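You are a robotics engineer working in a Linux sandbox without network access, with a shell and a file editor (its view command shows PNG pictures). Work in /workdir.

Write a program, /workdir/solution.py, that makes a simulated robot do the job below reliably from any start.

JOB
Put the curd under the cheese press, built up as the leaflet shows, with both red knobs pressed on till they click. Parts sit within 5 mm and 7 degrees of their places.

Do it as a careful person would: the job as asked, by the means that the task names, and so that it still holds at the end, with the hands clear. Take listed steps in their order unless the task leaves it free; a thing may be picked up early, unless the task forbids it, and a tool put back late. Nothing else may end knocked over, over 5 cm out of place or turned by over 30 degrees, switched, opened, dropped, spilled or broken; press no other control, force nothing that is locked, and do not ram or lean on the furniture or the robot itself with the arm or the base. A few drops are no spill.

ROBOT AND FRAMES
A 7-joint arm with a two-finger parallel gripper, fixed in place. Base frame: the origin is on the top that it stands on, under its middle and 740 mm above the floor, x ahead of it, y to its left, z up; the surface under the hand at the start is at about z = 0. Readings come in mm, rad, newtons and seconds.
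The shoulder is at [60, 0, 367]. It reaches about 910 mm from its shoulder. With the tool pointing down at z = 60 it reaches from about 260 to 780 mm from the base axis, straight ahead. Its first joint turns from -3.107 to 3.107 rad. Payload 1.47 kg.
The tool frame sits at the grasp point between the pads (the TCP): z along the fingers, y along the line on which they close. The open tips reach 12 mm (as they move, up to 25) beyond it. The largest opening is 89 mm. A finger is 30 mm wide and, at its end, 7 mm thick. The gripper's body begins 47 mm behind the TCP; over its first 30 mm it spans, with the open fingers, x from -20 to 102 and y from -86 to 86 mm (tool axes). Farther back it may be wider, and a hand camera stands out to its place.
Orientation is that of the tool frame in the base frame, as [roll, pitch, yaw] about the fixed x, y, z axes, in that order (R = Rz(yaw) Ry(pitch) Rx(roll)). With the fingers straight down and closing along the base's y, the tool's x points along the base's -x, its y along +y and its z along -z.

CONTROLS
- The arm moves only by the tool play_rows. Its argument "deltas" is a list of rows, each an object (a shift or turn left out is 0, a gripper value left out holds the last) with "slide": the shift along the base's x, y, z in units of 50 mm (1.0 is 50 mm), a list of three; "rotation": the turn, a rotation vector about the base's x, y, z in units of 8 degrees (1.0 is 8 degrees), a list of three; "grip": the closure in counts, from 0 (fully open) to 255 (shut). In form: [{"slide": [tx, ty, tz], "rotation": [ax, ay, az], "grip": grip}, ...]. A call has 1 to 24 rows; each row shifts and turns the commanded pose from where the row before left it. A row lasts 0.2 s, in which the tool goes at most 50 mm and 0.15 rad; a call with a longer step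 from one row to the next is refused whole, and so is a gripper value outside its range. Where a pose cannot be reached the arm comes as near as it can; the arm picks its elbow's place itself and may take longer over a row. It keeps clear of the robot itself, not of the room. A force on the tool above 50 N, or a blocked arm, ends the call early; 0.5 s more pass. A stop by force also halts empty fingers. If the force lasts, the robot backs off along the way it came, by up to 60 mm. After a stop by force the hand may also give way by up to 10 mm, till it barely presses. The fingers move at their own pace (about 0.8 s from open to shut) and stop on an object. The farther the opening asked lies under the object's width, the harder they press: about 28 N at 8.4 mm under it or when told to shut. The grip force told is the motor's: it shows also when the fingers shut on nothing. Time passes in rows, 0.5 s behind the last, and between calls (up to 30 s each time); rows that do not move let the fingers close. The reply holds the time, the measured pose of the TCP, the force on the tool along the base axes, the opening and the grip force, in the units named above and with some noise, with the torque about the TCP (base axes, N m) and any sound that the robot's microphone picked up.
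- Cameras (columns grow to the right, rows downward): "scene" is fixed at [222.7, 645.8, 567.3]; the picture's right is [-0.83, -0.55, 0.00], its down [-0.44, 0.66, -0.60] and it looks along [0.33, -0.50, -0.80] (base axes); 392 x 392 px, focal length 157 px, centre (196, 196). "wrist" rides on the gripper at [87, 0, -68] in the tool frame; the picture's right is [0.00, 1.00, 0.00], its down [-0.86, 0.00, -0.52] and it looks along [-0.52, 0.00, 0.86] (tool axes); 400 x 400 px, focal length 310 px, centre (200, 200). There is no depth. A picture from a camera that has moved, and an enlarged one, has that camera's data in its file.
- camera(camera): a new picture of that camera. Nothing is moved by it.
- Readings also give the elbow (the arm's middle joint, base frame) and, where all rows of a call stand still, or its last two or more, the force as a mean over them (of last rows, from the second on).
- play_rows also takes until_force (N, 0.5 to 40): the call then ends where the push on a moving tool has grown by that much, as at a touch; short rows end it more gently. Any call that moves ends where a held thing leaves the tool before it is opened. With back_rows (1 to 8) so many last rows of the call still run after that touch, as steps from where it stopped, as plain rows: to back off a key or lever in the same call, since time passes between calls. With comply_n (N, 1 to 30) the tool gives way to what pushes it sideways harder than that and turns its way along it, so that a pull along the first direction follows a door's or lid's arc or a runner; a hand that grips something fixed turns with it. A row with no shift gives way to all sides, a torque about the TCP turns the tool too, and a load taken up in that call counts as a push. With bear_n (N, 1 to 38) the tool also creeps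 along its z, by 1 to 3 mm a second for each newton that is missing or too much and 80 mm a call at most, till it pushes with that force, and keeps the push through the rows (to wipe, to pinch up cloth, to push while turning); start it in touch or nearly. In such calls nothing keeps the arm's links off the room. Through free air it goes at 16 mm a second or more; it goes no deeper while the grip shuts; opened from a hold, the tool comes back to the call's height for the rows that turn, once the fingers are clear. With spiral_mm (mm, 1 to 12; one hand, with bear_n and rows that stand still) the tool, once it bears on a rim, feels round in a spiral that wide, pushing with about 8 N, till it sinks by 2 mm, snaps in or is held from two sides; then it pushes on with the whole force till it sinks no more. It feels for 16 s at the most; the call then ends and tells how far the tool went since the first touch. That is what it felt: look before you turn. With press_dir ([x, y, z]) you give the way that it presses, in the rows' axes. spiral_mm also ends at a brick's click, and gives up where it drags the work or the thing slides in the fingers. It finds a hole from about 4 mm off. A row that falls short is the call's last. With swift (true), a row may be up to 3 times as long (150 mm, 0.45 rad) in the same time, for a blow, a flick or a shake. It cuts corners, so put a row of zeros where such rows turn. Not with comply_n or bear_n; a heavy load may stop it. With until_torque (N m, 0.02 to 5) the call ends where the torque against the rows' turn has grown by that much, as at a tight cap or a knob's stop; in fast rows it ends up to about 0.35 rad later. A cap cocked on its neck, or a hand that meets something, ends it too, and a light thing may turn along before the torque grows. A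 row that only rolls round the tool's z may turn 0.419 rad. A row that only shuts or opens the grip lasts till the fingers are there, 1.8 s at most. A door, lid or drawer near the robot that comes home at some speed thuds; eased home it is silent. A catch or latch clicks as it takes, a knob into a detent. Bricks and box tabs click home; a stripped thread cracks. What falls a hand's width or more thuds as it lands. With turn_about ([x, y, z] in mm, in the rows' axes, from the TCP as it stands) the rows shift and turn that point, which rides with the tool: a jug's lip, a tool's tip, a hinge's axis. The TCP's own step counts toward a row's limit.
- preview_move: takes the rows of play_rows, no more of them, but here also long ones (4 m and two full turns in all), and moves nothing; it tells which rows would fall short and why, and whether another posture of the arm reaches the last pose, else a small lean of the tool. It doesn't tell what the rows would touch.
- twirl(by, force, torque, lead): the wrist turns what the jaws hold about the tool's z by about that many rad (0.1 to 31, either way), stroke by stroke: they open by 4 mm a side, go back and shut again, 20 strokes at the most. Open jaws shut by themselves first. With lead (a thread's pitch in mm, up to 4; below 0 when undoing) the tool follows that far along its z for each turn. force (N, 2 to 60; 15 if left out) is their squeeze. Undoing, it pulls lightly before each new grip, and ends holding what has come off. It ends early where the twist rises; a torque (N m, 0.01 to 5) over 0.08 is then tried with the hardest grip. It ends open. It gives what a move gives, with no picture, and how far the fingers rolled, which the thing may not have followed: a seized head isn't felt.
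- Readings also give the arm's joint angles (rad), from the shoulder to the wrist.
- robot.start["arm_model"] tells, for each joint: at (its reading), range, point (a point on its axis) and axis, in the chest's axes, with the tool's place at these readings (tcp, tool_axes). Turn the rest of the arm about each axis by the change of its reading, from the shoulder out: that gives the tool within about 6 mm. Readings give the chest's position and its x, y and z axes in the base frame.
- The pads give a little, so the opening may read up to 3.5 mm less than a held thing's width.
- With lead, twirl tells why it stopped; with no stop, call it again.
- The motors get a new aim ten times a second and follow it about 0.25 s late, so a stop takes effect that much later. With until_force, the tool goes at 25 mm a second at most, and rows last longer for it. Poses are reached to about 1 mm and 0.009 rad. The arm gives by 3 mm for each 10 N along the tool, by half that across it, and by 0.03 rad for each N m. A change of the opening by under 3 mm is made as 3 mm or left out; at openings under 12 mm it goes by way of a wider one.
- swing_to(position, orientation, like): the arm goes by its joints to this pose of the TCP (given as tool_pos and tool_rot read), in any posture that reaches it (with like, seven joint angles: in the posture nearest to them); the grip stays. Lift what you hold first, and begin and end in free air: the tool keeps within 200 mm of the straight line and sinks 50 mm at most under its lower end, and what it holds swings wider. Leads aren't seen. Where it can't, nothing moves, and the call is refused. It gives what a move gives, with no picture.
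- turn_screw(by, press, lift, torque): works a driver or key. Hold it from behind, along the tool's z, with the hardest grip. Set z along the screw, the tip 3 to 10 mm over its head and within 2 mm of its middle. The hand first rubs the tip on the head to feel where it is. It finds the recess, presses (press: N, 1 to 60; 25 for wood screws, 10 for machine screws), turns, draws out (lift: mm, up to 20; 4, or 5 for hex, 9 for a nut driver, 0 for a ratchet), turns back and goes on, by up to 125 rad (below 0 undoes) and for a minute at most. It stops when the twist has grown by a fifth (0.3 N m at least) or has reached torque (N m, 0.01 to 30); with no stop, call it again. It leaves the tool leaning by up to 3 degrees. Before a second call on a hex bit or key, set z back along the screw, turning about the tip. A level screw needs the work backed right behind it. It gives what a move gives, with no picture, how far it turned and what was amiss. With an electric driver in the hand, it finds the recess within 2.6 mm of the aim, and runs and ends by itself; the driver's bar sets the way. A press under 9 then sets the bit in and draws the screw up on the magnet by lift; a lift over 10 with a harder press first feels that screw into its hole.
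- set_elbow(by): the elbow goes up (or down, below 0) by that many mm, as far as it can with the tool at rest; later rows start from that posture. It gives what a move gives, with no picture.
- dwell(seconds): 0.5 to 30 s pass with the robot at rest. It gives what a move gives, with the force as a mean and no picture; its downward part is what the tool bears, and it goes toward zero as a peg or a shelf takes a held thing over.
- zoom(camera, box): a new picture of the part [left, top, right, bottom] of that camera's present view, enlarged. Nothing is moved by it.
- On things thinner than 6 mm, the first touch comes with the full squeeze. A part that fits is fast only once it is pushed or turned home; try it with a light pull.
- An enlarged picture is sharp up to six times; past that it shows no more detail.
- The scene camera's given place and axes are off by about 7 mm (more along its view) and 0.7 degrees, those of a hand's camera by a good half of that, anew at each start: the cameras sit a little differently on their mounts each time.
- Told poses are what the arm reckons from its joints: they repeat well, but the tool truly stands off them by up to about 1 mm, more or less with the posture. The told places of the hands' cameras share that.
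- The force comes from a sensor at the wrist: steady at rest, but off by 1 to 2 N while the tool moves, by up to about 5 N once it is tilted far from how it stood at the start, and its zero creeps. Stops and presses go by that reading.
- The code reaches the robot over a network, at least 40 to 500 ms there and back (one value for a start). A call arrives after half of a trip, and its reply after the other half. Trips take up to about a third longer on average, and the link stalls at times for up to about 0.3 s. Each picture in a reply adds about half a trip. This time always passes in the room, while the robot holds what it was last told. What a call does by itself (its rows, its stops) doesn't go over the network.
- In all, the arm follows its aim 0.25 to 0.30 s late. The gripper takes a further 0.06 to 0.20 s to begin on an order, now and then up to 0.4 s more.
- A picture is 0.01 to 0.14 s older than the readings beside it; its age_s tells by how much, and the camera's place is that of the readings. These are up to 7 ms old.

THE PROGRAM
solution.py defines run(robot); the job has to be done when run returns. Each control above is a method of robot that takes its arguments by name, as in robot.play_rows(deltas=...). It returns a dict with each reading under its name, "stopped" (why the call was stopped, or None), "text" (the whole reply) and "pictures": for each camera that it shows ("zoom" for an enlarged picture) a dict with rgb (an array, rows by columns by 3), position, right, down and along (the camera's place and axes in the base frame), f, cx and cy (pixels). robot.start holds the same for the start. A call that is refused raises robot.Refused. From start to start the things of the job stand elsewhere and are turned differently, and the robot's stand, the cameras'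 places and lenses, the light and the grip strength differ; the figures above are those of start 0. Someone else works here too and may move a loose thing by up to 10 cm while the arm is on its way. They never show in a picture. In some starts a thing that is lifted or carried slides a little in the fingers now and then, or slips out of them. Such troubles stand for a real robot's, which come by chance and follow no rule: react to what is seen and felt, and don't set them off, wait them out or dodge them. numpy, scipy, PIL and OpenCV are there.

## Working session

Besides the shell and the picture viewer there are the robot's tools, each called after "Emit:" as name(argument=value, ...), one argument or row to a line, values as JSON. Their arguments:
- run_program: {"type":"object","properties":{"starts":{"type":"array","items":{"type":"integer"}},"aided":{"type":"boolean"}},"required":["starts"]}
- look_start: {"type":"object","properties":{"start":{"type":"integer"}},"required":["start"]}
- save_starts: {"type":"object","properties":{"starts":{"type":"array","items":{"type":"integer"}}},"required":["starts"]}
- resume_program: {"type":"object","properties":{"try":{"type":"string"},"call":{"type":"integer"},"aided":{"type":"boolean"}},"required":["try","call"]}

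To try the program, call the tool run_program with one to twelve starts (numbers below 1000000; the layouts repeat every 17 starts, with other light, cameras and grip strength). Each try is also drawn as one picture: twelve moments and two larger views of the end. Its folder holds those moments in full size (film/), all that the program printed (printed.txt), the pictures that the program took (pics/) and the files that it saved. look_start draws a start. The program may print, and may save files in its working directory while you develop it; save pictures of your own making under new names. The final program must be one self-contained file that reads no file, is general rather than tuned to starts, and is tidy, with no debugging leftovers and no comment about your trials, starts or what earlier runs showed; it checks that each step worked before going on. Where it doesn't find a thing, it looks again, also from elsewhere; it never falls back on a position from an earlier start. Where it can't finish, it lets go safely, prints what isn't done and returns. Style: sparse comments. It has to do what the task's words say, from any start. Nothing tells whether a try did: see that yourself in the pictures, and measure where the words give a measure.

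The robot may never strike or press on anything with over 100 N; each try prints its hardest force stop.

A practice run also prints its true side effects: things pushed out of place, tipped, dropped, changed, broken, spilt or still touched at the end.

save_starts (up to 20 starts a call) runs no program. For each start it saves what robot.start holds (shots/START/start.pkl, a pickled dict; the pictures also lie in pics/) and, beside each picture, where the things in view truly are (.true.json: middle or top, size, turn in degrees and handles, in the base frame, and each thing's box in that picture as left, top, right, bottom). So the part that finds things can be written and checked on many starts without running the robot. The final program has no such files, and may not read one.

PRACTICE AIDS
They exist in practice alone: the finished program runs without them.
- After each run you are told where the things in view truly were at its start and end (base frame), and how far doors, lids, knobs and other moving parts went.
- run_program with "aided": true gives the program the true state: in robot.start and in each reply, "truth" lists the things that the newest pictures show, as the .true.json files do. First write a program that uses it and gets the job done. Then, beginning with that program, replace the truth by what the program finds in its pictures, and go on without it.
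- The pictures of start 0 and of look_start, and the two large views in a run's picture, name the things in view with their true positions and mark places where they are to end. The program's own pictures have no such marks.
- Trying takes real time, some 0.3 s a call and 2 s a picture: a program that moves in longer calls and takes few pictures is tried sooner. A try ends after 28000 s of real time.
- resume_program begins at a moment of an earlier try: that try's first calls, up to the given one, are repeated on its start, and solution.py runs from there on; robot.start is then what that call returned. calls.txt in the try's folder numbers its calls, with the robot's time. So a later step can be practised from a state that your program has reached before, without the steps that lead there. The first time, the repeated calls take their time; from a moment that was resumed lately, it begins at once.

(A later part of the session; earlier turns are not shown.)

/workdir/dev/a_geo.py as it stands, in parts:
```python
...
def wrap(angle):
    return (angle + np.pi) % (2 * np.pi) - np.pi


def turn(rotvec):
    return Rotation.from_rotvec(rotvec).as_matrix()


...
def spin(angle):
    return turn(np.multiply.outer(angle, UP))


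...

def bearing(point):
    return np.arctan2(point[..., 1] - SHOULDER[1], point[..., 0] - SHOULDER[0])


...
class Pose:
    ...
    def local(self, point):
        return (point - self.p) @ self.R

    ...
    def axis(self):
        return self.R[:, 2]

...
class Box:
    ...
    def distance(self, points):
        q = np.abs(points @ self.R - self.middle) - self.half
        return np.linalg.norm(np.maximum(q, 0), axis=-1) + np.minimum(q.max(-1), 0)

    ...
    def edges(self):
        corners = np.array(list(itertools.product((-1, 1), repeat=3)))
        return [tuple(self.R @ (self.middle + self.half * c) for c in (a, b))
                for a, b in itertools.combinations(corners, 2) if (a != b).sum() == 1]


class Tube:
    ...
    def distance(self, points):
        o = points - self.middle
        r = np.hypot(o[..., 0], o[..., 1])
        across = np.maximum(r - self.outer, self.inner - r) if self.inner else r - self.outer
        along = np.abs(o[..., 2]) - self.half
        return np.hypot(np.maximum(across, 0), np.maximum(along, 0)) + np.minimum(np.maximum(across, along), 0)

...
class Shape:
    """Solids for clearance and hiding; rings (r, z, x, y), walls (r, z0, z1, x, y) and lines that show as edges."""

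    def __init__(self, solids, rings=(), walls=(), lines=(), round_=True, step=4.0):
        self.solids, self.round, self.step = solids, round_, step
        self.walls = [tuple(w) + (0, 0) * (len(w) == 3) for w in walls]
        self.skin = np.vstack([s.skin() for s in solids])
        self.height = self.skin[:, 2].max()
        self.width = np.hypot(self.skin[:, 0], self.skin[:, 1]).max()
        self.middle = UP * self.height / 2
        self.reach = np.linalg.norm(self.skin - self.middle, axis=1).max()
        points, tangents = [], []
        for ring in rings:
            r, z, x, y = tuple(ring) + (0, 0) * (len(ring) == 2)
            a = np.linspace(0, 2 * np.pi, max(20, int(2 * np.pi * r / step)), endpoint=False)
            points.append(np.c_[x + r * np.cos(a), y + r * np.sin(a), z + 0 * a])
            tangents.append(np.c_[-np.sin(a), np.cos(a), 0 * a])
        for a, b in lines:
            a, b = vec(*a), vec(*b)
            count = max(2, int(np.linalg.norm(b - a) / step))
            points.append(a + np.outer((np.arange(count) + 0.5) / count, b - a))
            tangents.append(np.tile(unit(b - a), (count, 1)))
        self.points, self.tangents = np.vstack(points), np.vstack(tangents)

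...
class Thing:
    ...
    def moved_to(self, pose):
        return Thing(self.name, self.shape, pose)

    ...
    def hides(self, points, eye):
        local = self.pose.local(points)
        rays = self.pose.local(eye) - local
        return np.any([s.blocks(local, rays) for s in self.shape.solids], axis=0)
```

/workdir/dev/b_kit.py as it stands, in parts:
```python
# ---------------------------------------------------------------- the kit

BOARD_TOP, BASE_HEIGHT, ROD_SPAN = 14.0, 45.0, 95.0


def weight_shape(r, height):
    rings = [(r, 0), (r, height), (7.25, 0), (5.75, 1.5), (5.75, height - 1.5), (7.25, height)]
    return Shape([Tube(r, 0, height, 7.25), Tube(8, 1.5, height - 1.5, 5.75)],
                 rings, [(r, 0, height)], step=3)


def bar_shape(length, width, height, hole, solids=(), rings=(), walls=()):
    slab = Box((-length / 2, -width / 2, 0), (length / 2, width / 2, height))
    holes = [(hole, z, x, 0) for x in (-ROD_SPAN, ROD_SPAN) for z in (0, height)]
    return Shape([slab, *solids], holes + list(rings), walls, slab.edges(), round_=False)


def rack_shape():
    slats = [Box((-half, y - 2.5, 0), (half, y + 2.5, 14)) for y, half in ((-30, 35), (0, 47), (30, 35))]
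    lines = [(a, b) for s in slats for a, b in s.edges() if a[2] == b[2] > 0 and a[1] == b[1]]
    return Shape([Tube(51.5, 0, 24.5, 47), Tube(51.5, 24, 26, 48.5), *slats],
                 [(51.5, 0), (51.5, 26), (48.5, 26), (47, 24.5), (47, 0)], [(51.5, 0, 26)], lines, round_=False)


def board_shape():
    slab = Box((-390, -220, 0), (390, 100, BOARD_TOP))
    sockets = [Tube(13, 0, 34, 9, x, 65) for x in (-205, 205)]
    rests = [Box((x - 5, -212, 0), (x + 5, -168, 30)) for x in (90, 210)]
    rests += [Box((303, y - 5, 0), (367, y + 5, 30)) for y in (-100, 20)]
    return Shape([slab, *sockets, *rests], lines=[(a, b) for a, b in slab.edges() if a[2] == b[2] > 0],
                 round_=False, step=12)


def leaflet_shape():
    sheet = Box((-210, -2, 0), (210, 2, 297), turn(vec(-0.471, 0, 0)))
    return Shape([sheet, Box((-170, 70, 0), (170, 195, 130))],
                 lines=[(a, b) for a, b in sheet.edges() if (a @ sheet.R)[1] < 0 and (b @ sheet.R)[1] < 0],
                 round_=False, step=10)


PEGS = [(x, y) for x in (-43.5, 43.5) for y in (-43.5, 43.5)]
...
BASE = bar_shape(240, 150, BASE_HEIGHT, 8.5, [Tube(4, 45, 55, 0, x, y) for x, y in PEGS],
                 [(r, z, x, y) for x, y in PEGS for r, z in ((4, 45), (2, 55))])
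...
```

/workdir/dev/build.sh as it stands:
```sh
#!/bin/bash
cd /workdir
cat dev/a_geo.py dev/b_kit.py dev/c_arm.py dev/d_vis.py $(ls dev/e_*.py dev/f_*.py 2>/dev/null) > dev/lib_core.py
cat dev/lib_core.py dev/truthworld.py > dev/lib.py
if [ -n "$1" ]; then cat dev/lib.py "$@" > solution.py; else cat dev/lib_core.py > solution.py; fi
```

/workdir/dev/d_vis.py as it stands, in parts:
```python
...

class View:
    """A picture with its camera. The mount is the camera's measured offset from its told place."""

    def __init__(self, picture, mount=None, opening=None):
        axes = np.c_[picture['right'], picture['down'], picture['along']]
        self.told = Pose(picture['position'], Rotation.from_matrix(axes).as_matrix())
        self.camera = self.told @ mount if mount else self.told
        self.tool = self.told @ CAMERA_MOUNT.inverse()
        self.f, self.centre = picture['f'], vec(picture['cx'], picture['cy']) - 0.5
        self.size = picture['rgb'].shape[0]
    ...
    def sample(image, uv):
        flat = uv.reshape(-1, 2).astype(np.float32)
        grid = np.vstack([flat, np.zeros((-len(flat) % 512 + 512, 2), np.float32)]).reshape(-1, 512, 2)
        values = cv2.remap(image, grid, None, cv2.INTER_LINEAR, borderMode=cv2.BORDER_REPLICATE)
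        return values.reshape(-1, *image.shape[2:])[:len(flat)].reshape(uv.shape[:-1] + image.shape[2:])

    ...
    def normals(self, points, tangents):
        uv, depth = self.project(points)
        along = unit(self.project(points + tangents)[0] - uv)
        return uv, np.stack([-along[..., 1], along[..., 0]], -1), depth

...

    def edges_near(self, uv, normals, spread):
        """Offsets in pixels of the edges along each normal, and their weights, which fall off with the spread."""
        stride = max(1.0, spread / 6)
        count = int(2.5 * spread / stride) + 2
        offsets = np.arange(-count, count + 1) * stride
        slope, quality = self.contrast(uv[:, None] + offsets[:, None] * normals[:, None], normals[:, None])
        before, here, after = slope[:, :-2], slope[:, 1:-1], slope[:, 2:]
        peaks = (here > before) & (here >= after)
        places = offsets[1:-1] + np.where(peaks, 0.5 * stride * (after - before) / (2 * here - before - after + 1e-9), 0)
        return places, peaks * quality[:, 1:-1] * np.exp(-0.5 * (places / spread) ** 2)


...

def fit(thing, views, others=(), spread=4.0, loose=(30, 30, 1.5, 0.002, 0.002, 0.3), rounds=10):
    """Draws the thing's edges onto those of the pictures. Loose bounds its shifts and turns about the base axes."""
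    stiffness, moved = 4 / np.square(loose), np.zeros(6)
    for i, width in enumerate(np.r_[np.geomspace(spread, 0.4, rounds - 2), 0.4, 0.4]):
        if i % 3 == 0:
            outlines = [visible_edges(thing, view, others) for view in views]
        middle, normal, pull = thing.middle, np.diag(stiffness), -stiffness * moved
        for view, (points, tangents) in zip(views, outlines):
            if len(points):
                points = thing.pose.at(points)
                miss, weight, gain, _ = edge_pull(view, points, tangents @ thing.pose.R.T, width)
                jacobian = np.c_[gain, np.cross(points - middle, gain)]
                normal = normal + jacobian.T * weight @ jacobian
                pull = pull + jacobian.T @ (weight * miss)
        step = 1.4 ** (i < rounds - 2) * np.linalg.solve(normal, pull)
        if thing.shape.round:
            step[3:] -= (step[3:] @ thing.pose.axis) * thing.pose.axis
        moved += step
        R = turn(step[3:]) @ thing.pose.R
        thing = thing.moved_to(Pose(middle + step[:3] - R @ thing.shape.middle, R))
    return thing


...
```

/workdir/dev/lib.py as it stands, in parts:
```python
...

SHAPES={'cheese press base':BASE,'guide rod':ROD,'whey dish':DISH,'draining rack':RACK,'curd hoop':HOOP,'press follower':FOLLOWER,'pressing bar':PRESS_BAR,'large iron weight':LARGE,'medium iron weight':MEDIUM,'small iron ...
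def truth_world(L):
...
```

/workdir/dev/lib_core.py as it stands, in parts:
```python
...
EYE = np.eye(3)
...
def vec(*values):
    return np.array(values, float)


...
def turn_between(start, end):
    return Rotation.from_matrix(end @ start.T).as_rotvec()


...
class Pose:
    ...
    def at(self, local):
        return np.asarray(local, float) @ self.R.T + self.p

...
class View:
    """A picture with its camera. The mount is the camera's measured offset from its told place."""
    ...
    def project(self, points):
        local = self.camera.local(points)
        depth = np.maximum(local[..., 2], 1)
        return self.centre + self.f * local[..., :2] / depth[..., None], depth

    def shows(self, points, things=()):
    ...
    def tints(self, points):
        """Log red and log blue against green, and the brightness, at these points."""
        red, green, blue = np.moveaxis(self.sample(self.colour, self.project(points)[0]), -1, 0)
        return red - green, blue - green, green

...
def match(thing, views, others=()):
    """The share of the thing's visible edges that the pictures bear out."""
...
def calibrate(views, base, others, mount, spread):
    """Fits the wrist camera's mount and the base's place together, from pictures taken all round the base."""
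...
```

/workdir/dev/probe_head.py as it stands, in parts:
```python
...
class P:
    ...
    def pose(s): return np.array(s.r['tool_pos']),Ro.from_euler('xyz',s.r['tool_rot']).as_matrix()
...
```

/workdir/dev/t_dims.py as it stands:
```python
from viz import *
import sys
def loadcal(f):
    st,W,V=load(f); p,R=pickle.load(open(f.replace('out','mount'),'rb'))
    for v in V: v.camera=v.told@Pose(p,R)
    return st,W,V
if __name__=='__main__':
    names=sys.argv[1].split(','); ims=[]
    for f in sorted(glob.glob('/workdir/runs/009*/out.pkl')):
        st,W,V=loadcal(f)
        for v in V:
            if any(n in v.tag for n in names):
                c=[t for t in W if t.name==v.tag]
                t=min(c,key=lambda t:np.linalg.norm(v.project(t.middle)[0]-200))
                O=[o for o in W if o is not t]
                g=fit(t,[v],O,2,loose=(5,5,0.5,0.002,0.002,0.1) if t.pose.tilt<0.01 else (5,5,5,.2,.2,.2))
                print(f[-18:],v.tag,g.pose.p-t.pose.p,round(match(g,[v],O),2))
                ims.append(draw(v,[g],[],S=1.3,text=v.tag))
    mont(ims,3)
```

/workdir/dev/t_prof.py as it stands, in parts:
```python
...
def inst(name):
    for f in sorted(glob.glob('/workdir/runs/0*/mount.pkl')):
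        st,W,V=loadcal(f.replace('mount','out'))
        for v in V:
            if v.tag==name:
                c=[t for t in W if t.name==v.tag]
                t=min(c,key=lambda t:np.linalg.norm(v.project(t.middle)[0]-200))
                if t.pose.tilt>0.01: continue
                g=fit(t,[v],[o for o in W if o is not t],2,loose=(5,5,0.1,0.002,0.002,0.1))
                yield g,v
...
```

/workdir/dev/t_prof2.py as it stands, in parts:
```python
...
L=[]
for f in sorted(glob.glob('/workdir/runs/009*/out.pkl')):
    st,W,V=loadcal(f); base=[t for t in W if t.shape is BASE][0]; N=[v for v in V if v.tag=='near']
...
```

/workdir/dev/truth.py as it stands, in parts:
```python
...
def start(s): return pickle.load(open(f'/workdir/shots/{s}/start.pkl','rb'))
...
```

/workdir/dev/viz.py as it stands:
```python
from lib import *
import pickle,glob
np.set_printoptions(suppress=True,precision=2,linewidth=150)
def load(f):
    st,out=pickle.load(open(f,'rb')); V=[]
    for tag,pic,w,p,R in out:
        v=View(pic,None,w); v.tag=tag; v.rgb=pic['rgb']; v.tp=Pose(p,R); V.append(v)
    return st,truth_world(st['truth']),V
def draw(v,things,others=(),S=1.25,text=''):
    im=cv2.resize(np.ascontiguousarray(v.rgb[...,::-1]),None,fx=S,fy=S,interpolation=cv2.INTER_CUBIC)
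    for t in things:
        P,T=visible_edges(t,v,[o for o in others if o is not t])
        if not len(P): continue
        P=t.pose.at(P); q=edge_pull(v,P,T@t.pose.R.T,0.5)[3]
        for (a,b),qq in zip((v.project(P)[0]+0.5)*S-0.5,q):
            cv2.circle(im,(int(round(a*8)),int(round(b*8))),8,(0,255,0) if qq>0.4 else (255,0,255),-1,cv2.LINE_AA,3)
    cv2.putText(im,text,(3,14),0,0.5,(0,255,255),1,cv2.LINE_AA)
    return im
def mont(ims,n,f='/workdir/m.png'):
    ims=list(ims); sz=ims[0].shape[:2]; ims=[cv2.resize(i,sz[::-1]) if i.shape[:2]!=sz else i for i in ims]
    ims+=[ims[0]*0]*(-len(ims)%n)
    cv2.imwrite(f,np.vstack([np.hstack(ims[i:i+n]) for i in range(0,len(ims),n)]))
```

View /workdir/m.png

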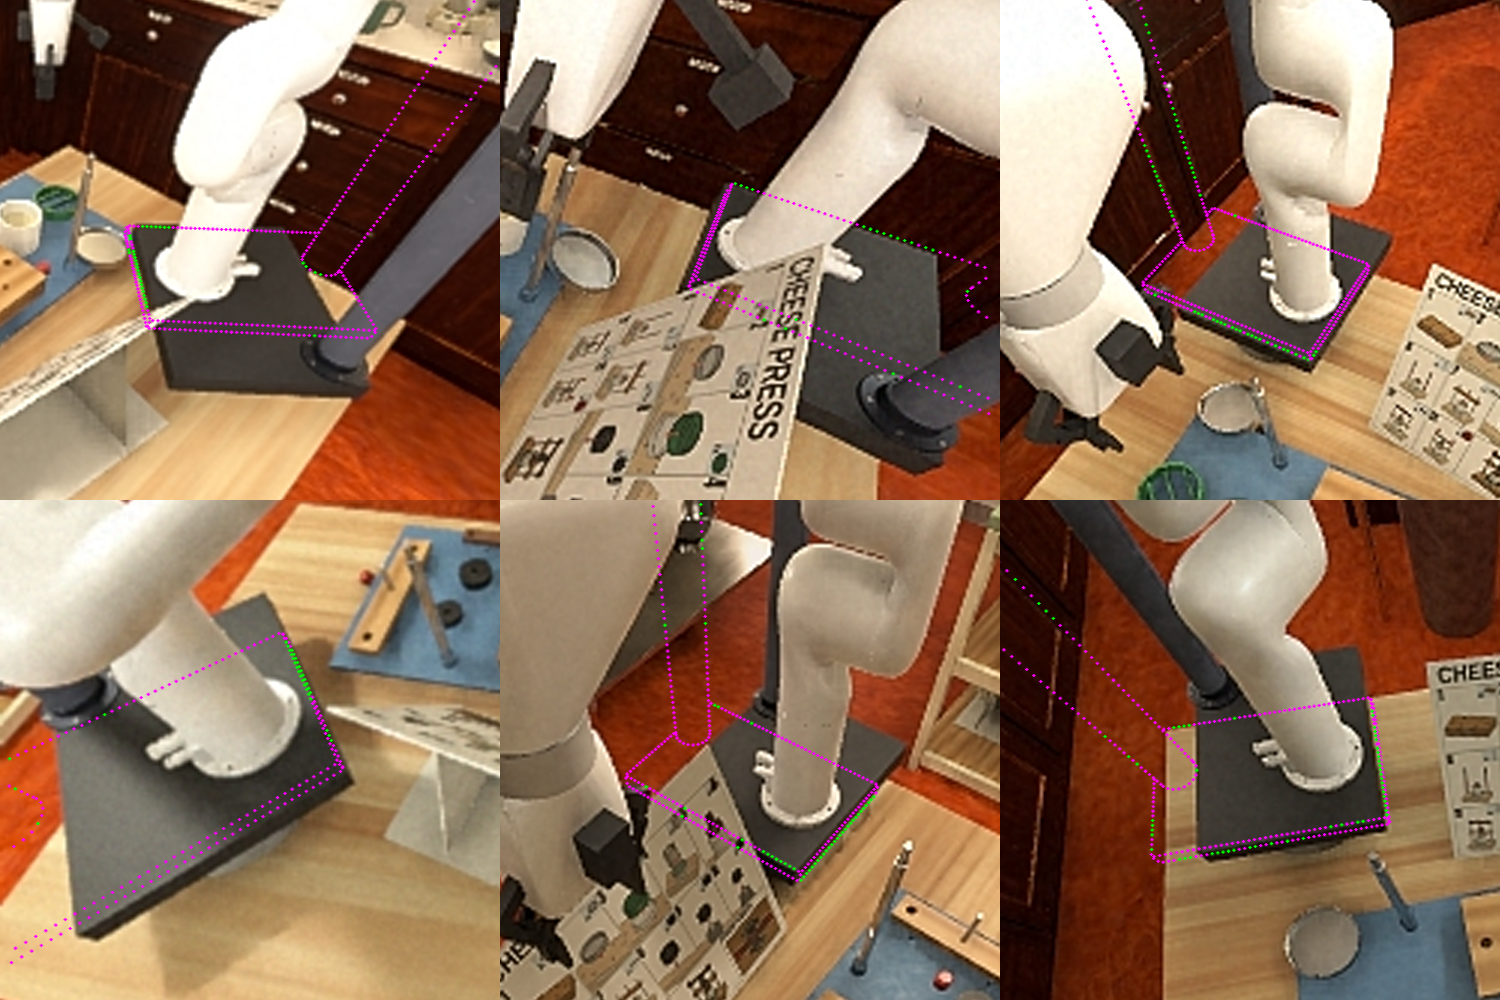

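```bash
cd /workdir; cat > /tmp/a.py <<'EOF'
import sys; sys.path.insert(0,'/workdir/dev')
from viz import *
import truth
pts={33:[(128,226),(290,233),(368,385),(168,383),(335,358)],0:[(730-500,185),(935-500,250),(955-500,455),(905-500,412)],7:[(1390-1000,232),(1315-1000,362),(1178-1000,305)],2:[(265,593-500),(352,778-500),(78,928-500),(78,705-500)],15:[(1358-1000,650-500),(1388-1000,822-500),(1198-1000,850-500),(1213-1000,690-500)]}
for s,L in pts.items():
    v=View(truth.start(s)['pictures']['scene']); c=(v.project(vec(-40,0,150))[0]*3).astype(int); x=np.clip(c[0]-250,0,1176-500); y=np.clip(c[1]-250,0,1176-500)
    o=[]
    for u in L:
        uv=(np.array(u)+[x,y]+0.5)/3-0.5; d=v.camera.R@np.r_[(uv-v.centre)/v.f,1]; o.append(np.round(v.camera.p+d*(100-v.camera.p[2])/d[2])[:2])
    print(s,o)
EOF
python /tmp/a.py
```

```text
33 [array([ 133., -113.]), array([-165., -111.]), array([-154.,  218.]), array([131., 231.]), array([-127.,  173.])]
0 [array([ 136., -107.]), array([-124., -116.]), array([-139.,  210.]), array([-96., 184.])]
7 [array([137., 211.]), array([ 153., -127.]), array([-124., -128.])]
2 [array([135., 201.]), array([ 142., -143.]), array([-128., -131.]), array([-106.,  148.])]
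15 [array([126., 220.]), array([ 136., -124.]), array([-147., -118.]), array([-123.,  180.])]
```

```bash
cd /workdir/dev; rm -rf ../runs/010_start18 ../runs/010_start28; cat > t_cal2.py <<'EOF'
from viz import *
import sys,time
ims=[]
for f in sorted(glob.glob('/workdir/runs/009*/out.pkl')+glob.glob('/workdir/runs/01*/out.pkl')):
    st,W,V=load(f); base=[t for t in W if t.shape is BASE][0]; O=[t for t in W if t is not base]
    C=[v for v in V if v.tag in('far','near')]
    b,m=calibrate([v for v in C if v.tag=='far'],base,O,Pose(),6); m0=m
    b,m=calibrate(C,b,O,m,3)
    print(f[-15:-8],len(W),b.pose.p-base.pose.p,m.p,np.degrees(turn_between(EYE,m.R)),round(match(b,C,O),2),'far-only',m0.p-m.p)
    pickle.dump((m.p,m.R),open(f.replace('out','mount'),'wb'))
    if '33' in f or '19' in f: ims+=[draw(v,W,W,S=1.2) for v in V if v.tag=='far']
mont(ims,4)
EOF
./build.sh; python t_cal2.py
```

```text
_start0 16 [0.59 0.33 0.13] [ 1.29  4.12 -7.11] [-0.24 -0.02 -0.01] 0.74 far-only [-0.02  0.21 -0.12]
start15 16 [-0.04  0.2  -1.33] [3.49 0.83 2.13] [-0.15  0.08  0.34] 0.75 far-only [ 0.82 -0.49 -0.  ]
_start6 16 [ 0.12 -0.37 -0.77] [ 3.83 -3.42 -6.07] [-0.05 -0.27 -0.38] 0.77 far-only [ 0.35  0.57 -0.08]
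start19 16 [ 0.2   0.31 -0.09] [-0.7  -1.66  1.81] [ 0.06 -0.4   0.34] 0.75 far-only [-1.7  -2.02 -0.07]
start20 16 [-0.73  0.63  0.34] [ 3.25  1.1  -2.4 ] [-0.25  0.19  0.24] 0.73 far-only [-0.42  1.37  0.19]
start24 16 [ 0.8   0.41 -0.18] [-2.11 -1.    0.82] [-0.12  0.58 -0.1 ] 0.7 far-only [ 1.25 -0.05  0.45]
start25 16 [-0.03 -0.34 -0.03] [1.61 2.54 6.07] [ 0.19  0.06 -0.3 ] 0.72 far-only [0.29 0.16 0.35]
start27 16 [ 0.55 -0.38 -0.96] [ 1.3   0.55 -9.15] [ 0.04 -0.16 -0.06] 0.7 far-only [ 1.15 -0.91 -0.43]
start29 16 [ 0.33 -0.57  0.14] [-3.81  1.77 -2.88] [0.33 0.03 0.09] 0.76 far-only [ 1.94 -1.85  0.48]
start30 16 [ 0.02  0.93 -0.29] [-0.1   0.24 -4.2 ] [-0.26  0.19 -0.15] 0.74 far-only [ 0.41 -0.02  0.26]
start31 16 [0.35 0.03 0.33] [0.8  0.14 1.76] [-0.14 -0.14 -0.24] 0.73 far-only [-0.4   0.36  0.23]
start33 16 [-0.62  1.07 -0.46] [-0.67 -5.34  6.15] [0.33 0.05 0.26] 0.67 far-only [ 2.34  0.78 -0.16]
```

View /workdir/m.png

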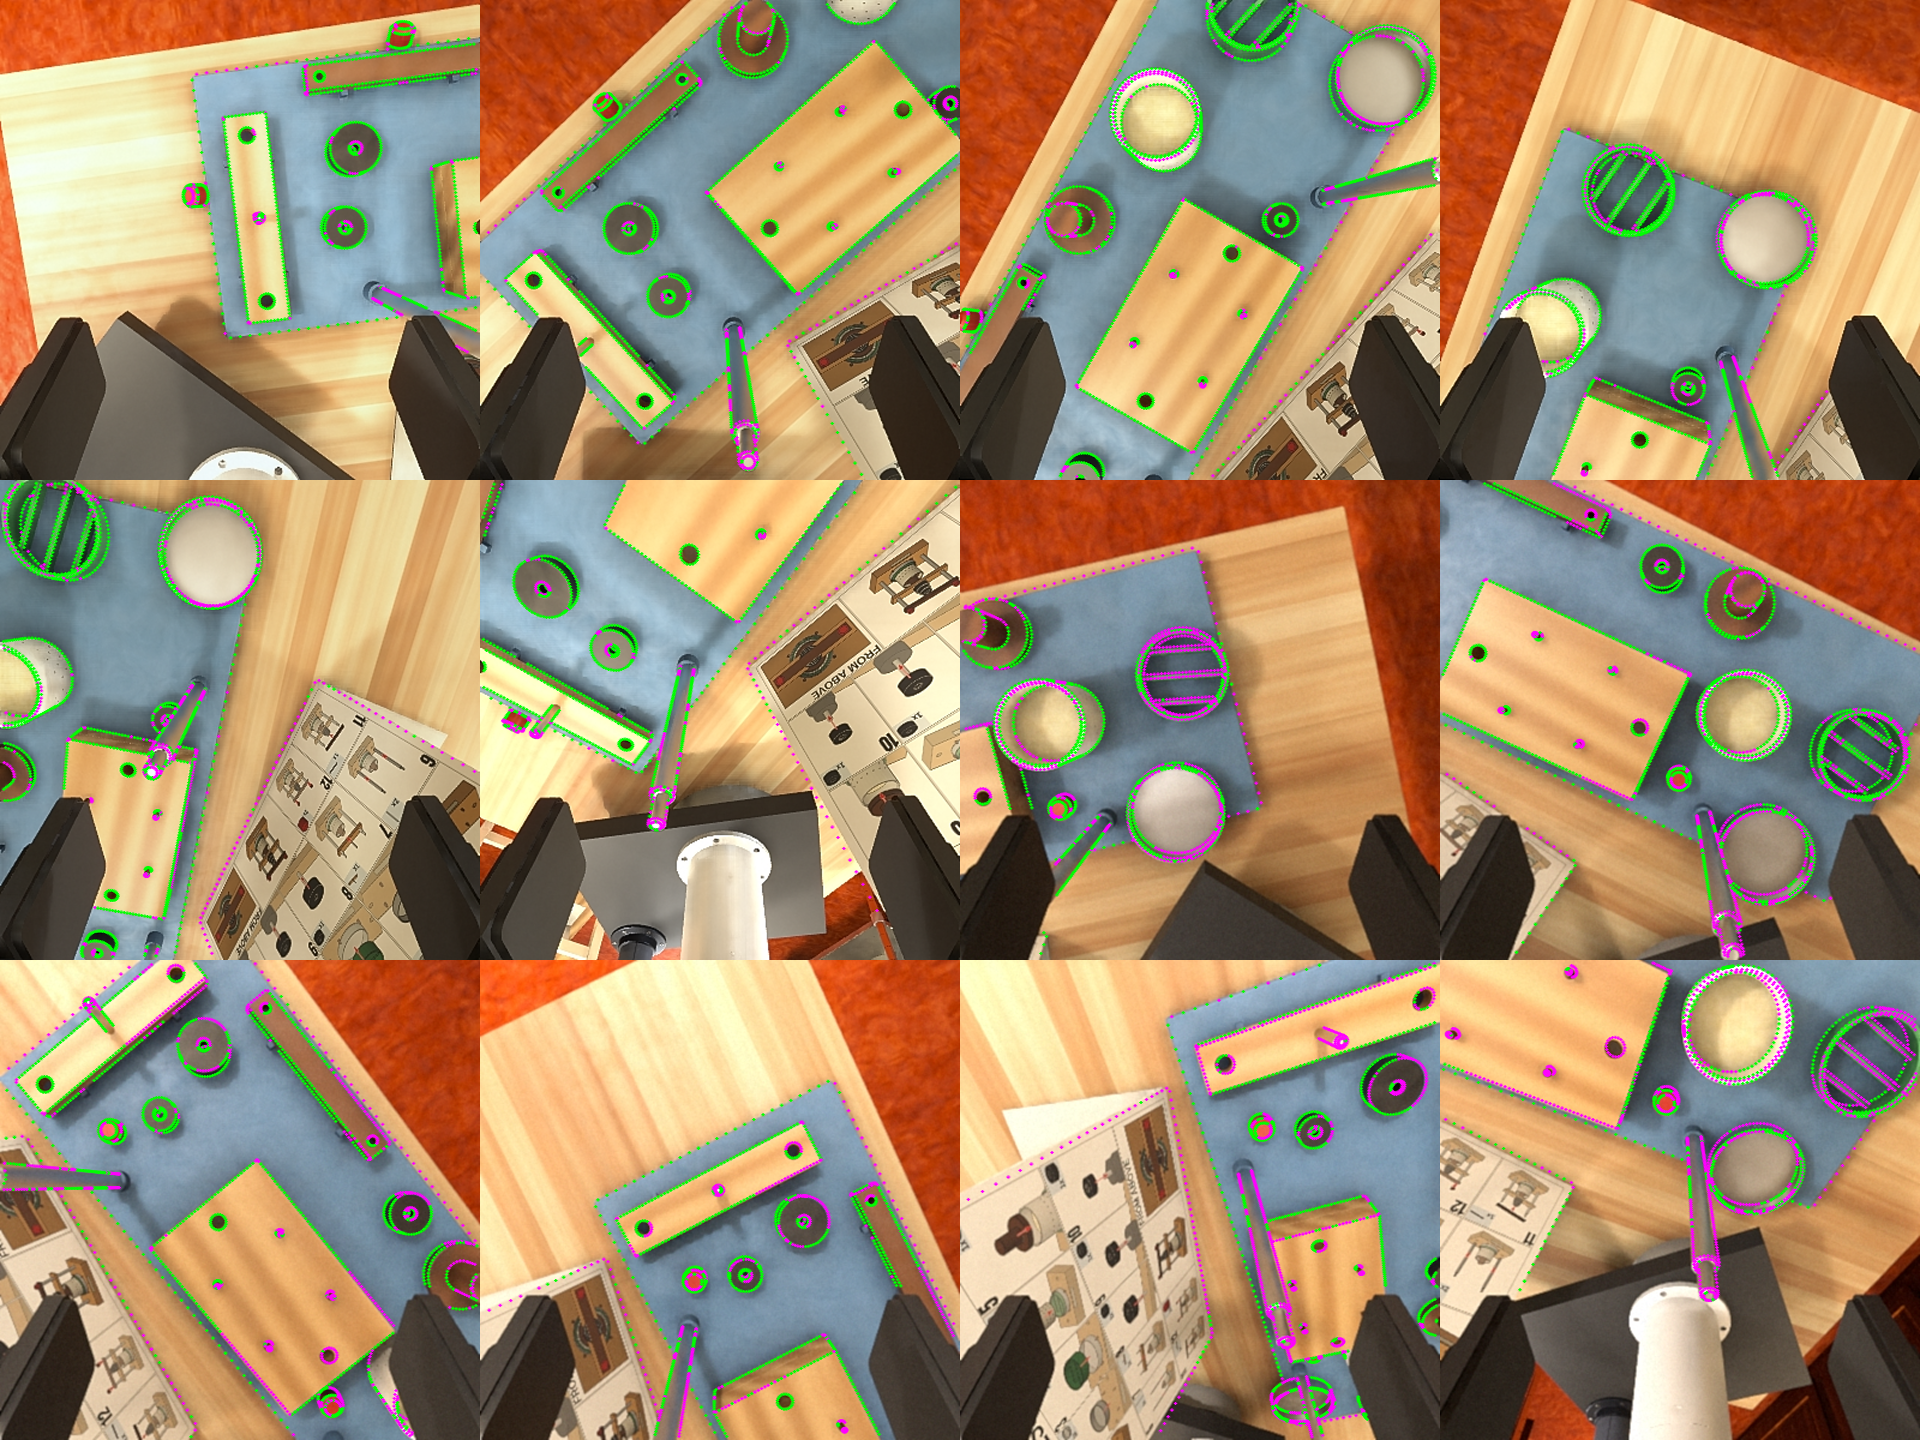

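```bash
cd /workdir/dev; cat > t_col.py <<'EOF'
from t_dims import *
from collections import defaultdict
a=np.linspace(0,2*np.pi,12,endpoint=False)
def ring(r,z): return np.c_[r*np.cos(a),r*np.sin(a),z+0*a]
SP={'whey dish':np.vstack([ring(20,3),ring(38,3)]),'draining rack':ring(49.5,26),'curd hoop':ring(43,75),'curd':ring(25,45),'press follower':np.vstack([ring(29,12),ring(9,59)]),'large iron weight':ring(18,22),'medium iron weight':ring(15,18),'small iron weight':ring(13,16),'rod end knob':ring(6,10),'top tie bar':ring(8,14),'pressing bar':ring(15,16),'cheese press base':ring(30,45)}
D=defaultdict(list)
for f in sorted(glob.glob('/workdir/runs/0*/mount.pkl')):
    st,W,V=loadcal(f.replace('mount','out')); B=W[0].pose
    for v in V:
        for t in W:
            for n in ([t.name]+(['curd'] if t.name=='curd hoop' else [])):
                if n in SP:
                    P=t.pose.at(SP[n]); s=v.shows(P,[o for o in W if o is not t or n=='curd'])
                    if s.sum()>6: D[n].append(np.median(np.array(v.tints(P[s])),1))
        G=np.array([(x,y,14) for x in range(-370,371,20) for y in range(-200,81,20)],float); P=B.at(G); s=v.shows(P,W[1:])
        if s.sum()>20: D['board'].append(np.median(np.array(v.tints(P[s])),1))
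        G=np.array([(x,y,0) for x in range(-450,451,20) for y in (-235,120,140,160)],float); P=B.at(G); s=v.shows(P,W)
        if s.sum()>10: D['table'].append(np.median(np.array(v.tints(P[s])),1))
        G=np.array([(x,y,0) for x in range(-450,451,20) for y in (-300,-330)],float); P=B.at(G); s=v.shows(P,W)
        if s.sum()>10: D['floor'].append(np.median(np.array(v.tints(P[s])),1))
for n,L in D.items():
    q=np.percentile(L,[0,5,50,95,100],axis=0); print(f'{n:20s}',len(L),'r-g',q[:,0],'b-g',q[:,1],'g',q[:,2])
EOF
python t_col.py
```

```text
whey dish            67 r-g [0.03 0.04 0.08 0.15 0.16] b-g [-0.22 -0.22 -0.15 -0.08 -0.06] g [4.44 4.71 5.02 5.42 5.46]
draining rack        27 r-g [-0.38 -0.37 -0.31 -0.25 -0.22] b-g [-0.52 -0.5  -0.41 -0.33 -0.25] g [4.87 4.88 5.05 5.26 5.29]
curd hoop            46 r-g [-0.    0.01  0.05  0.1   0.15] b-g [-0.21 -0.19 -0.14 -0.06 -0.03] g [5.14 5.22 5.43 5.56 5.59]
curd                 39 r-g [0.08 0.09 0.11 0.16 0.16] b-g [-0.4  -0.37 -0.33 -0.25 -0.24] g [4.95 5.02 5.21 5.43 5.49]
press follower       42 r-g [0.24 0.29 0.34 0.4  0.4 ] b-g [-0.4  -0.38 -0.31 -0.2  -0.17] g [4.23 4.31 4.54 4.72 4.79]
board                140 r-g [-0.19 -0.18 -0.15 -0.11 -0.08] b-g [0.02 0.03 0.07 0.13 0.16] g [4.55 4.69 4.89 5.09 5.29]
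table                124 r-g [0.13 0.2  0.25 0.29 0.34] b-g [-0.44 -0.43 -0.38 -0.33 -0.25] g [4.77 4.86 5.02 5.3  5.35]
cheese press base    86 r-g [0.13 0.2  0.26 0.31 0.34] b-g [-0.52 -0.49 -0.45 -0.33 -0.28] g [4.85 4.94 5.12 5.39 5.46]
medium iron weight   59 r-g [0.06 0.06 0.09 0.13 0.15] b-g [-0.2  -0.18 -0.13 -0.07 -0.06] g [4.   4.06 4.39 4.87 5.1 ]
rod end knob         113 r-g [0.46 0.65 0.9  1.08 1.11] b-g [-0.38 -0.32 -0.23 -0.11 -0.07] g [3.73 3.98 4.4  4.79 4.93]
floor                58 r-g [0.74 0.75 0.89 0.93 0.95] b-g [-0.9  -0.89 -0.81 -0.16 -0.12] g [3.17 3.21 4.18 4.45 4.49]
pressing bar         45 r-g [0.07 0.16 0.25 0.31 0.33] b-g [-0.49 -0.47 -0.39 -0.27 -0.26] g [4.95 4.97 5.14 5.4  5.55]
large iron weight    51 r-g [0.05 0.06 0.08 0.14 0.15] b-g [-0.19 -0.18 -0.13 -0.11 -0.07] g [4.01 4.14 4.45 4.79 4.87]
small iron weight    69 r-g [0.05 0.06 0.1  0.16 0.18] b-g [-0.25 -0.22 -0.14 -0.08 -0.05] g [3.76 3.95 4.28 4.71 4.99]
top tie bar          30 r-g [0.28 0.31 0.35 0.4  0.41] b-g [-0.4  -0.38 -0.34 -0.26 -0.24] g [4.44 4.48 4.69 4.92 4.94]
```

```bash
cd /workdir/dev; python - <<'EOF'
s=open('a_geo.py').read()
s=s.replace('''        corners = np.array(list(itertools.product((-1, 1), repeat=3)))
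''','''        corners = np.array(list(itertools.product((-1, 1), repeat=3)))
''')
s=s.replace('''    def __init__(self, solids, rings=(), walls=(), lines=(), round_=True, step=4.0):
        self.solids, self.round, self.step = solids, round_, step
''','''    def __init__(self, solids, rings=(), walls=(), lines=(), round_=True, step=4.0, tint=None, spots=None):
        self.solids, self.round, self.step, self.tint, self.spots = solids, round_, step, tint, spots
''')
s=s.replace('''    """Solids for clearance and hiding; rings (r, z, x, y), walls (r, z0, z1, x, y) and lines that show as edges."""
''','''    """Solids for clearance and hiding; rings (r, z, x, y), walls (r, z0, z1, x, y) and lines that show as edges.

    The tint (log red and log blue against green, and their tolerances) is expected at the spots."""
''')
s=s.replace('''def bearing(point):''','''def circle(r, z, count=10):
    angles = np.arange(count) * 2 * np.pi / count
    return np.c_[r * np.cos(angles), r * np.sin(angles), np.full(count, z)]


def bearing(point):''')
open('a_geo.py','w').write(s)
open('b_kit.py','w').write('''# ---------------------------------------------------------------- the kit

BOARD_TOP, BASE_HEIGHT, ROD_SPAN = 14.0, 45.0, 95.0
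GREY, BROWN, WOOD = (0.09, -0.14, 0.11, 0.13), (0.35, -0.31, 0.13, 0.16), (0.25, -0.41, 0.18, 0.18)


def weight_shape(r, height):
    rings = [(r, 0), (r, height), (7.25, 0), (5.75, 1.5), (5.75, height - 1.5), (7.25, height)]
    return Shape([Tube(r, 0, height, 7.25), Tube(8, 1.5, height - 1.5, 5.75)], rings, [(r, 0, height)], step=3,
                 tint=GREY, spots=circle(r / 2 + 4, height - 1))


def bar_shape(length, width, height, hole, tint, solids=(), rings=(), walls=()):
    slab = Box((-length / 2, -width / 2, 0), (length / 2, width / 2, height))
    holes = [(hole, z, x, 0) for x in (-ROD_SPAN, ROD_SPAN) for z in (0, height)]
    spots = np.array([(x, y * width, height - 1) for x in (-70, -45, -20, 20, 45, 70) for y in (-0.25, 0.25)])
    return Shape([slab, *solids], holes + list(rings), walls, slab.edges(), round_=False, tint=tint, spots=spots)


def rack_shape():
    slats = [Box((-half, y - 2.5, 0), (half, y + 2.5, 14)) for y, half in ((-30, 35), (0, 47), (30, 35))]
    lines = [(a, b) for s in slats for a, b in s.edges() if a[2] == b[2] > 0 and a[1] == b[1]]
    return Shape([Tube(51.5, 0, 24.5, 47), Tube(51.5, 24, 26, 48.5), *slats],
                 [(51.5, 0), (51.5, 26), (48.5, 26), (47, 24.5), (47, 0)], [(51.5, 0, 26)], lines, round_=False,
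                 tint=(-0.3, -0.38, 0.25, 0.25), spots=circle(49.3, 24, 14))


def board_shape():
    slab = Box((-390, -220, 0), (390, 100, BOARD_TOP))
    sockets = [Tube(13, 0, 34, 9, x, 65) for x in (-205, 205)]
    rests = [Box((x - 5, -212, 0), (x + 5, -168, 30)) for x in (90, 210)]
    rests += [Box((303, y - 5, 0), (367, y + 5, 30)) for y in (-100, 20)]
    return Shape([slab, *sockets, *rests], lines=[(a, b) for a, b in slab.edges() if a[2] == b[2] > 0],
                 round_=False, step=12)


def leaflet_shape():
    sheet = Box((-210, -2, 0), (210, 2, 297), turn(vec(-0.471, 0, 0)))
    spots = np.array([(x, -2, z) for x in np.linspace(-195, 195, 8) for z in (20, 100, 180)]) @ sheet.R.T
    return Shape([sheet, Box((-170, 70, 0), (170, 195, 130))],
                 lines=[(a, b) for a, b in sheet.edges() if (a @ sheet.R)[1] < 0 and (b @ sheet.R)[1] < 0],
                 round_=False, step=10, tint=(0.08, -0.16, 0.12, 0.14), spots=spots)


def stand_shape():
    plate = Box((-145, -130, 76), (142, 225, 102))
    return Shape([plate, Tube(115, 0, 80), Tube(66, 100, 367, 0, 60, 0), Tube(45, 100, 1000, 0, -105, 175)],
                 lines=plate.edges(), round_=False, step=50)


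PEGS = [(x, y) for x in (-43.5, 43.5) for y in (-43.5, 43.5)]
BOARD, LEAFLET, RACK, STAND = board_shape(), leaflet_shape(), rack_shape(), stand_shape()
BASE = bar_shape(240, 150, BASE_HEIGHT, 8.5, WOOD, [Tube(4, 45, 55, 0, x, y) for x, y in PEGS],
                 [(r, z, x, y) for x, y in PEGS for r, z in ((4, 45), (2, 55))])
DISH = Shape([Tube(56, 0, 19, 53), Tube(56, 18, 20, 54), Tube(56, 0, 3)],
             [(56, 0), (56, 20), (54, 20), (53, 19), (53, 3)], [(56, 0, 20)], tint=GREY, spots=circle(38, 3))
HOOP = Shape([Tube(45, 0, 73.5, 40.75), Tube(45, 73, 75, 42.25), Tube(45, 0, 45)],
             [(45, 0), (45, 75), (42.25, 75), (40.75, 73.5), (40.75, 45)], [(45, 0, 75)],
             tint=(0.08, -0.22, 0.12, 0.22), spots=circle(30, 50))
FOLLOWER = Shape([Tube(39.5, 0, 12), Tube(18, 12, 58), Tube(17, 57, 59)],
                 [(39.5, 1), (39.5, 12), (18, 12), (18, 58), (17, 59)], [(39.5, 1, 12), (18, 12, 58)],
                 tint=BROWN, spots=np.vstack([circle(31, 11), circle(10, 57, 4)]))
ROD = Shape([Tube(8, 0, 230), Tube(5, 230, 255.5), Tube(3.5, 255, 257)],
            [(8, 1.5), (8, 230), (6.5, 231.5), (5, 255.5), (3.5, 257)], [(8, 2, 230), (5, 232, 255)], step=3)
PRESS_BAR = bar_shape(236, 48, 16, 8.75, WOOD, [Tube(5, 16, 74.5), Tube(3, 74, 76)], [(5, 74.5), (3, 76)], [(5, 16, 74)])
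TIE_BAR = bar_shape(220, 28, 14, 5.6, BROWN)
LARGE, MEDIUM, SMALL = weight_shape(29, 22), weight_shape(24, 18), weight_shape(19, 16)
KNOB = Shape([Tube(13, 0, 16), Tube(11, 15, 18), Tube(9, 17, 20)], [(13, 0), (13, 16), (9, 20), (7, 0)],
             [(13, 0, 16)], step=2, tint=(0.9, -0.22, 0.5, 0.25), spots=circle(8, 10, 6))


''')
s=open('d_vis.py').read()
s=s.replace('''    def edges_near(self''','''    def edge_field(self, blur):
        """The edges as vectors at twice their normals' angle, blurred by so many pixels."""
        xx, xy, yy = ((a * b).sum(-1) for a, b in ((self.gx, self.gx), (self.gx, self.gy), (self.gy, self.gy)))
        field = np.dstack([xx - yy, 2 * xy]) / (xx + yy + 0.022 ** 2)[..., None]
        return cv2.GaussianBlur(field, (0, 0), blur) * max(1.0, blur / 2)

    def edges_near(self''')
s=s.replace('''def fit(thing, views, others=(), spread=4.0, loose=(30, 30, 1.5, 0.002, 0.002, 0.3), rounds=10):
    """Draws the thing's edges onto those of the pictures. Loose bounds its shifts and turns about the base axes."""
    stiffness, moved = 4 / np.square(loose), np.zeros(6)
''','''def fit(thing, views, others=(), spread=4.0, loose=LEVEL, axes=EYE, rounds=10):
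    """Draws the thing's edges onto those of the pictures. Loose bounds its shifts along and turns about the axes."""
    frame = np.kron(np.eye(2), axes)
    stiffness, moved = frame * (4 / np.square(loose)) @ frame.T, np.zeros(6)
''')
s=s.replace("thing.middle, np.diag(stiffness), -stiffness * moved","thing.middle, stiffness, -stiffness @ moved")
s=s.replace('''
class View:''','''
LEVEL, FREE = (30, 30, 1.5, 0.002, 0.002, 0.3), (20, 20, 8, 0.3, 0.3, 0.3)


class View:''',1)
open('d_vis.py','w').write(s)
EOF
cat > e_find.py <<'EOF'
# ---------------------------------------------------------------- finding things

def tinted(shape, view, points):
    red, blue, _ = view.tints(points)
    return (np.abs(red - shape.tint[0]) < shape.tint[2]) & (np.abs(blue - shape.tint[1]) < shape.tint[3])


def likeness(thing, views, others):
    """How well the pictures bear out the thing's edges and colour, from 0 to 1."""
    score = match(thing, views, others)
    if thing.shape.tint:
        spots = thing.pose.at(thing.shape.spots)
        hits = np.concatenate([tinted(thing.shape, v, spots)[v.shows(spots, others)] for v in views])
        score *= min(1.0, 1.5 * (hits.sum() + 0.5) / (len(hits) + 1))
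    return score


def attitudes(shape, board, tumbled):
    """The rotations in which a part may rest, each with whether it needs an edge to lean on."""
    def all_round(lean, end):
        return [spin(yaw) @ turn(lean * EYE[0]) for yaw in np.arange(0, end, min(0.4, 6 / shape.reach))]

    flat = [EYE] if shape.round else all_round(0, np.pi)
    if tumbled:
        flat += [R @ turn(np.pi * EYE[0]) for R in flat]
        flat += all_round({FOLLOWER: 1.98, PRESS_BAR: 1.85}.get(shape, np.pi / 2), 2 * np.pi)
    result = [(R, False) for R in flat]
    if shape.width < 60 and shape is not ROD:
        most = np.arcsin(min(0.8, BOARD_TOP / shape.width))
        leans = [0.6 * most, most] if most > 0.4 else [0.85 * most]
        leans += [np.pi - 0.8] * (shape is KNOB)
        for lean, side in itertools.product(leans, range(8)):
            hinge = board.pose.R @ spin(side * np.pi / 4)[:, 0]
            result += [(turn(lean * hinge) @ R, True) for R in ([EYE] if shape.round else all_round(0, np.pi)[::2])]
    return result


def support(points, board, base):
    """The height of the table, the board or the base under these points."""
    height = np.zeros(points.shape[:-1])
    for thing in (board, base):
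        slab = thing.shape.solids[0]
        over = (np.abs(thing.pose.local(points) - slab.middle) < slab.half)[..., :2].all(-1)
        height[over] = thing.pose.p[2] + 2 * slab.half[2]
    return height


def resting(shape, places, board, base, tumbled):
    """For each attitude, where the part's origin is when it rests with its middle over one of the places."""
    under = support(places, board, base)
    beside = np.max([support(places + step, board, base) for step in circle(shape.width, 0, 8)], axis=0) > under
    for R, leaning in attitudes(shape, board, tumbled):
        keep = beside if leaning else slice(None)
        origins = places[keep] - R @ shape.middle
        origins[:, 2] = under[keep] - (shape.skin @ R[2]).min()
        yield R, origins


def guesses(thing, views, others, options, count):
    """The poses among the options, pairs of a rotation and origins, whose outlines stand out most."""
    shape, found, fields = thing.shape, [], {}
    for R, origins in options:
        if shape.tint and len(origins):
            spots = origins[:, None] + shape.spots[::2] @ R.T
            seen = [view.shows(spots) for view in views]
            hits = sum((tinted(shape, view, spots) & mask).sum(1) for view, mask in zip(views, seen))
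            origins = origins[hits > 0.4 * np.sum(seen, axis=(0, 2)) + 1]
        if not len(origins):
            continue
        points, tangents = shape.outline(2000 * R[2])
        chosen = np.flatnonzero(~thing.moved_to(Pose()).hides(points, 2000 * R[2]))
        chosen = chosen[np.linspace(0, len(chosen) - 1, 56).astype(int)]
        total, weight = np.zeros(len(origins)), np.zeros(len(origins))
        for view in views:
            rows = np.flatnonzero(view.shows(origins + R @ shape.middle) | (shape.reach > 100))
            if len(rows):
                outline = origins[rows, None] + points[chosen] @ R.T
                uv, n, depth = view.normals(outline, tangents[chosen] @ R.T)
                if view not in fields:
                    fields[view] = view.edge_field(min(8, max(1.0, 2 * view.f / np.median(depth))))
                field, seen = view.sample(fields[view], uv), view.shows(outline)
                agreement = field[..., 0] * (n[..., 0] ** 2 - n[..., 1] ** 2) + 2 * field[..., 1] * n[..., 0] * n[..., 1]
                total[rows] += (agreement * seen).sum(1)
                weight[rows] += seen.sum(1)
        scores = total / (weight + 30)
        for _ in range(4):
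            best = scores.argmax()
            if scores[best] > 0.05:
                found.append((scores[best], thing.moved_to(Pose(origins[best], R))))
            scores[np.linalg.norm(origins - origins[best], axis=1) < 25] = 0
    kept = []
    for _, guess in sorted(found, key=lambda pair: -pair[0]):
        skin = guess.pose.at(shape.skin)
        free = all((other.distance(skin) < -3).mean() < 0.1 and other.distance(guess.middle) > 0 for other in others)
        if free and sum(np.linalg.norm(guess.middle - k.middle) < 25 for k in kept) < (5 if shape is KNOB else 3):
            kept.append(guess)
        if len(kept) == count:
            break
    return kept


def search(thing, views, others, options, count=10):
    """The best fit among the options, with its likeness."""
    best = 0.0, None
    for guess in guesses(thing, views, others, options, count):
        near = [view for view in views if view.shows(guess.pose.at(thing.shape.skin)).mean() > 0.15]
        if near:
            level = abs(guess.pose.axis[2]) > 0.999
            guess = fit(guess, near, others, 3, LEVEL if level else FREE, rounds=7)
            score = likeness(guess, near, others) * (1 if level else 0.93)
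            best = max(best, (score, guess), key=lambda pair: pair[0])
    return best


def grid(frame, low, high, step=4.0):
    x, y = np.meshgrid(np.arange(low[0], high[0], step), np.arange(low[1], high[1], step))
    return frame.at(np.c_[x.ravel(), y.ravel(), 0 * x.ravel()]) * [1, 1, 0]


EOF
cat > t_find.py <<'EOF'
from t_dims import *
import time
for f in sorted(glob.glob('/workdir/runs/0*/mount.pkl')):
    if len(sys.argv)>1 and not any(f'start{a}/' in f for a in sys.argv[1:]): continue
    st,W,V=loadcal(f.replace('mount','out')); board=W[0]; base=[t for t in W if t.shape is BASE][0]
    F=[v for v in V if v.tag=='far']
    known=[board,Thing('stand',STAND,Pose())]+[t for t in W if t.shape in(BASE,ROD,PRESS_BAR,TIE_BAR,LEAFLET)]
    places=grid(board.pose,(-520,-255),(560,260)); o=f[-20:-10]
    for sh in (DISH,HOOP,RACK,FOLLOWER,LARGE,MEDIUM,SMALL,KNOB,KNOB):
        t0=time.time()
        sc,g=search(Thing('x',sh),F,known,resting(sh,places,board,base,sh is KNOB))
        if g is None: o+=' | none'; continue
        t=min([t for t in W if t.shape is sh],key=lambda t:np.linalg.norm(t.middle-g.middle)); known.append(g)
        o+=f" | {t.name.split()[-1 if 'iron' not in t.name else 0][:4]} {sc:.2f} e{np.linalg.norm(t.middle-g.middle):.1f} {np.degrees(g.pose.tilt):.0f}/{np.degrees(t.pose.tilt):.0f} {time.time()-t0:.1f}s"
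        if sh is RACK: o+=f' y{np.degrees(wrap(2*(g.pose.yaw-t.pose.yaw))/2):.0f}'
    print(o,flush=True)
EOF
./build.sh; python t_find.py 0 15 19
```

```text
009_start0 | dish 0.45 e1.1 13/14 1.9s | hoop 0.70 e0.9 0/0 1.9s | rack 0.63 e1.0 0/0 21.9s y-0 | foll 0.64 e0.8 0/0 4.9s | larg 0.71 e0.6 0/0 1.8s | medi 0.68 e0.7 0/0 1.8s | smal 0.66 e0.6 0/0 1.6s | knob 0.62 e0.7 0/0 3.8s | knob 0.56 e0.9 0/0 3.8s
09_start15 | dish 0.52 e1.2 0/0 1.6s | hoop 0.69 e1.1 0/0 1.6s | rack 0.65 e1.1 0/0 23.7s y0 | foll 0.60 e1.1 0/0 5.2s | larg 0.76 e1.7 0/0 1.8s | medi 0.69 e1.5 0/0 1.6s | smal 0.55 e2.0 43/42 1.7s | knob 0.51 e1.6 180/180 4.2s | knob 0.50 e2.4 90/90 4.1s
10_start19 | dish 0.55 e0.4 0/0 1.8s | hoop 0.69 e0.6 0/0 2.9s | rack 0.70 e0.3 0/0 22.2s y-0 | foll 0.67 e1.2 0/0 2.2s | larg 0.76 e0.8 0/0 1.9s | medi 0.73 e1.0 0/0 1.8s | smal 0.59 e0.6 0/0 1.7s | knob 0.59 e0.6 39/38 3.9s | knob 0.46 e5.8 134/41 3.8s
```

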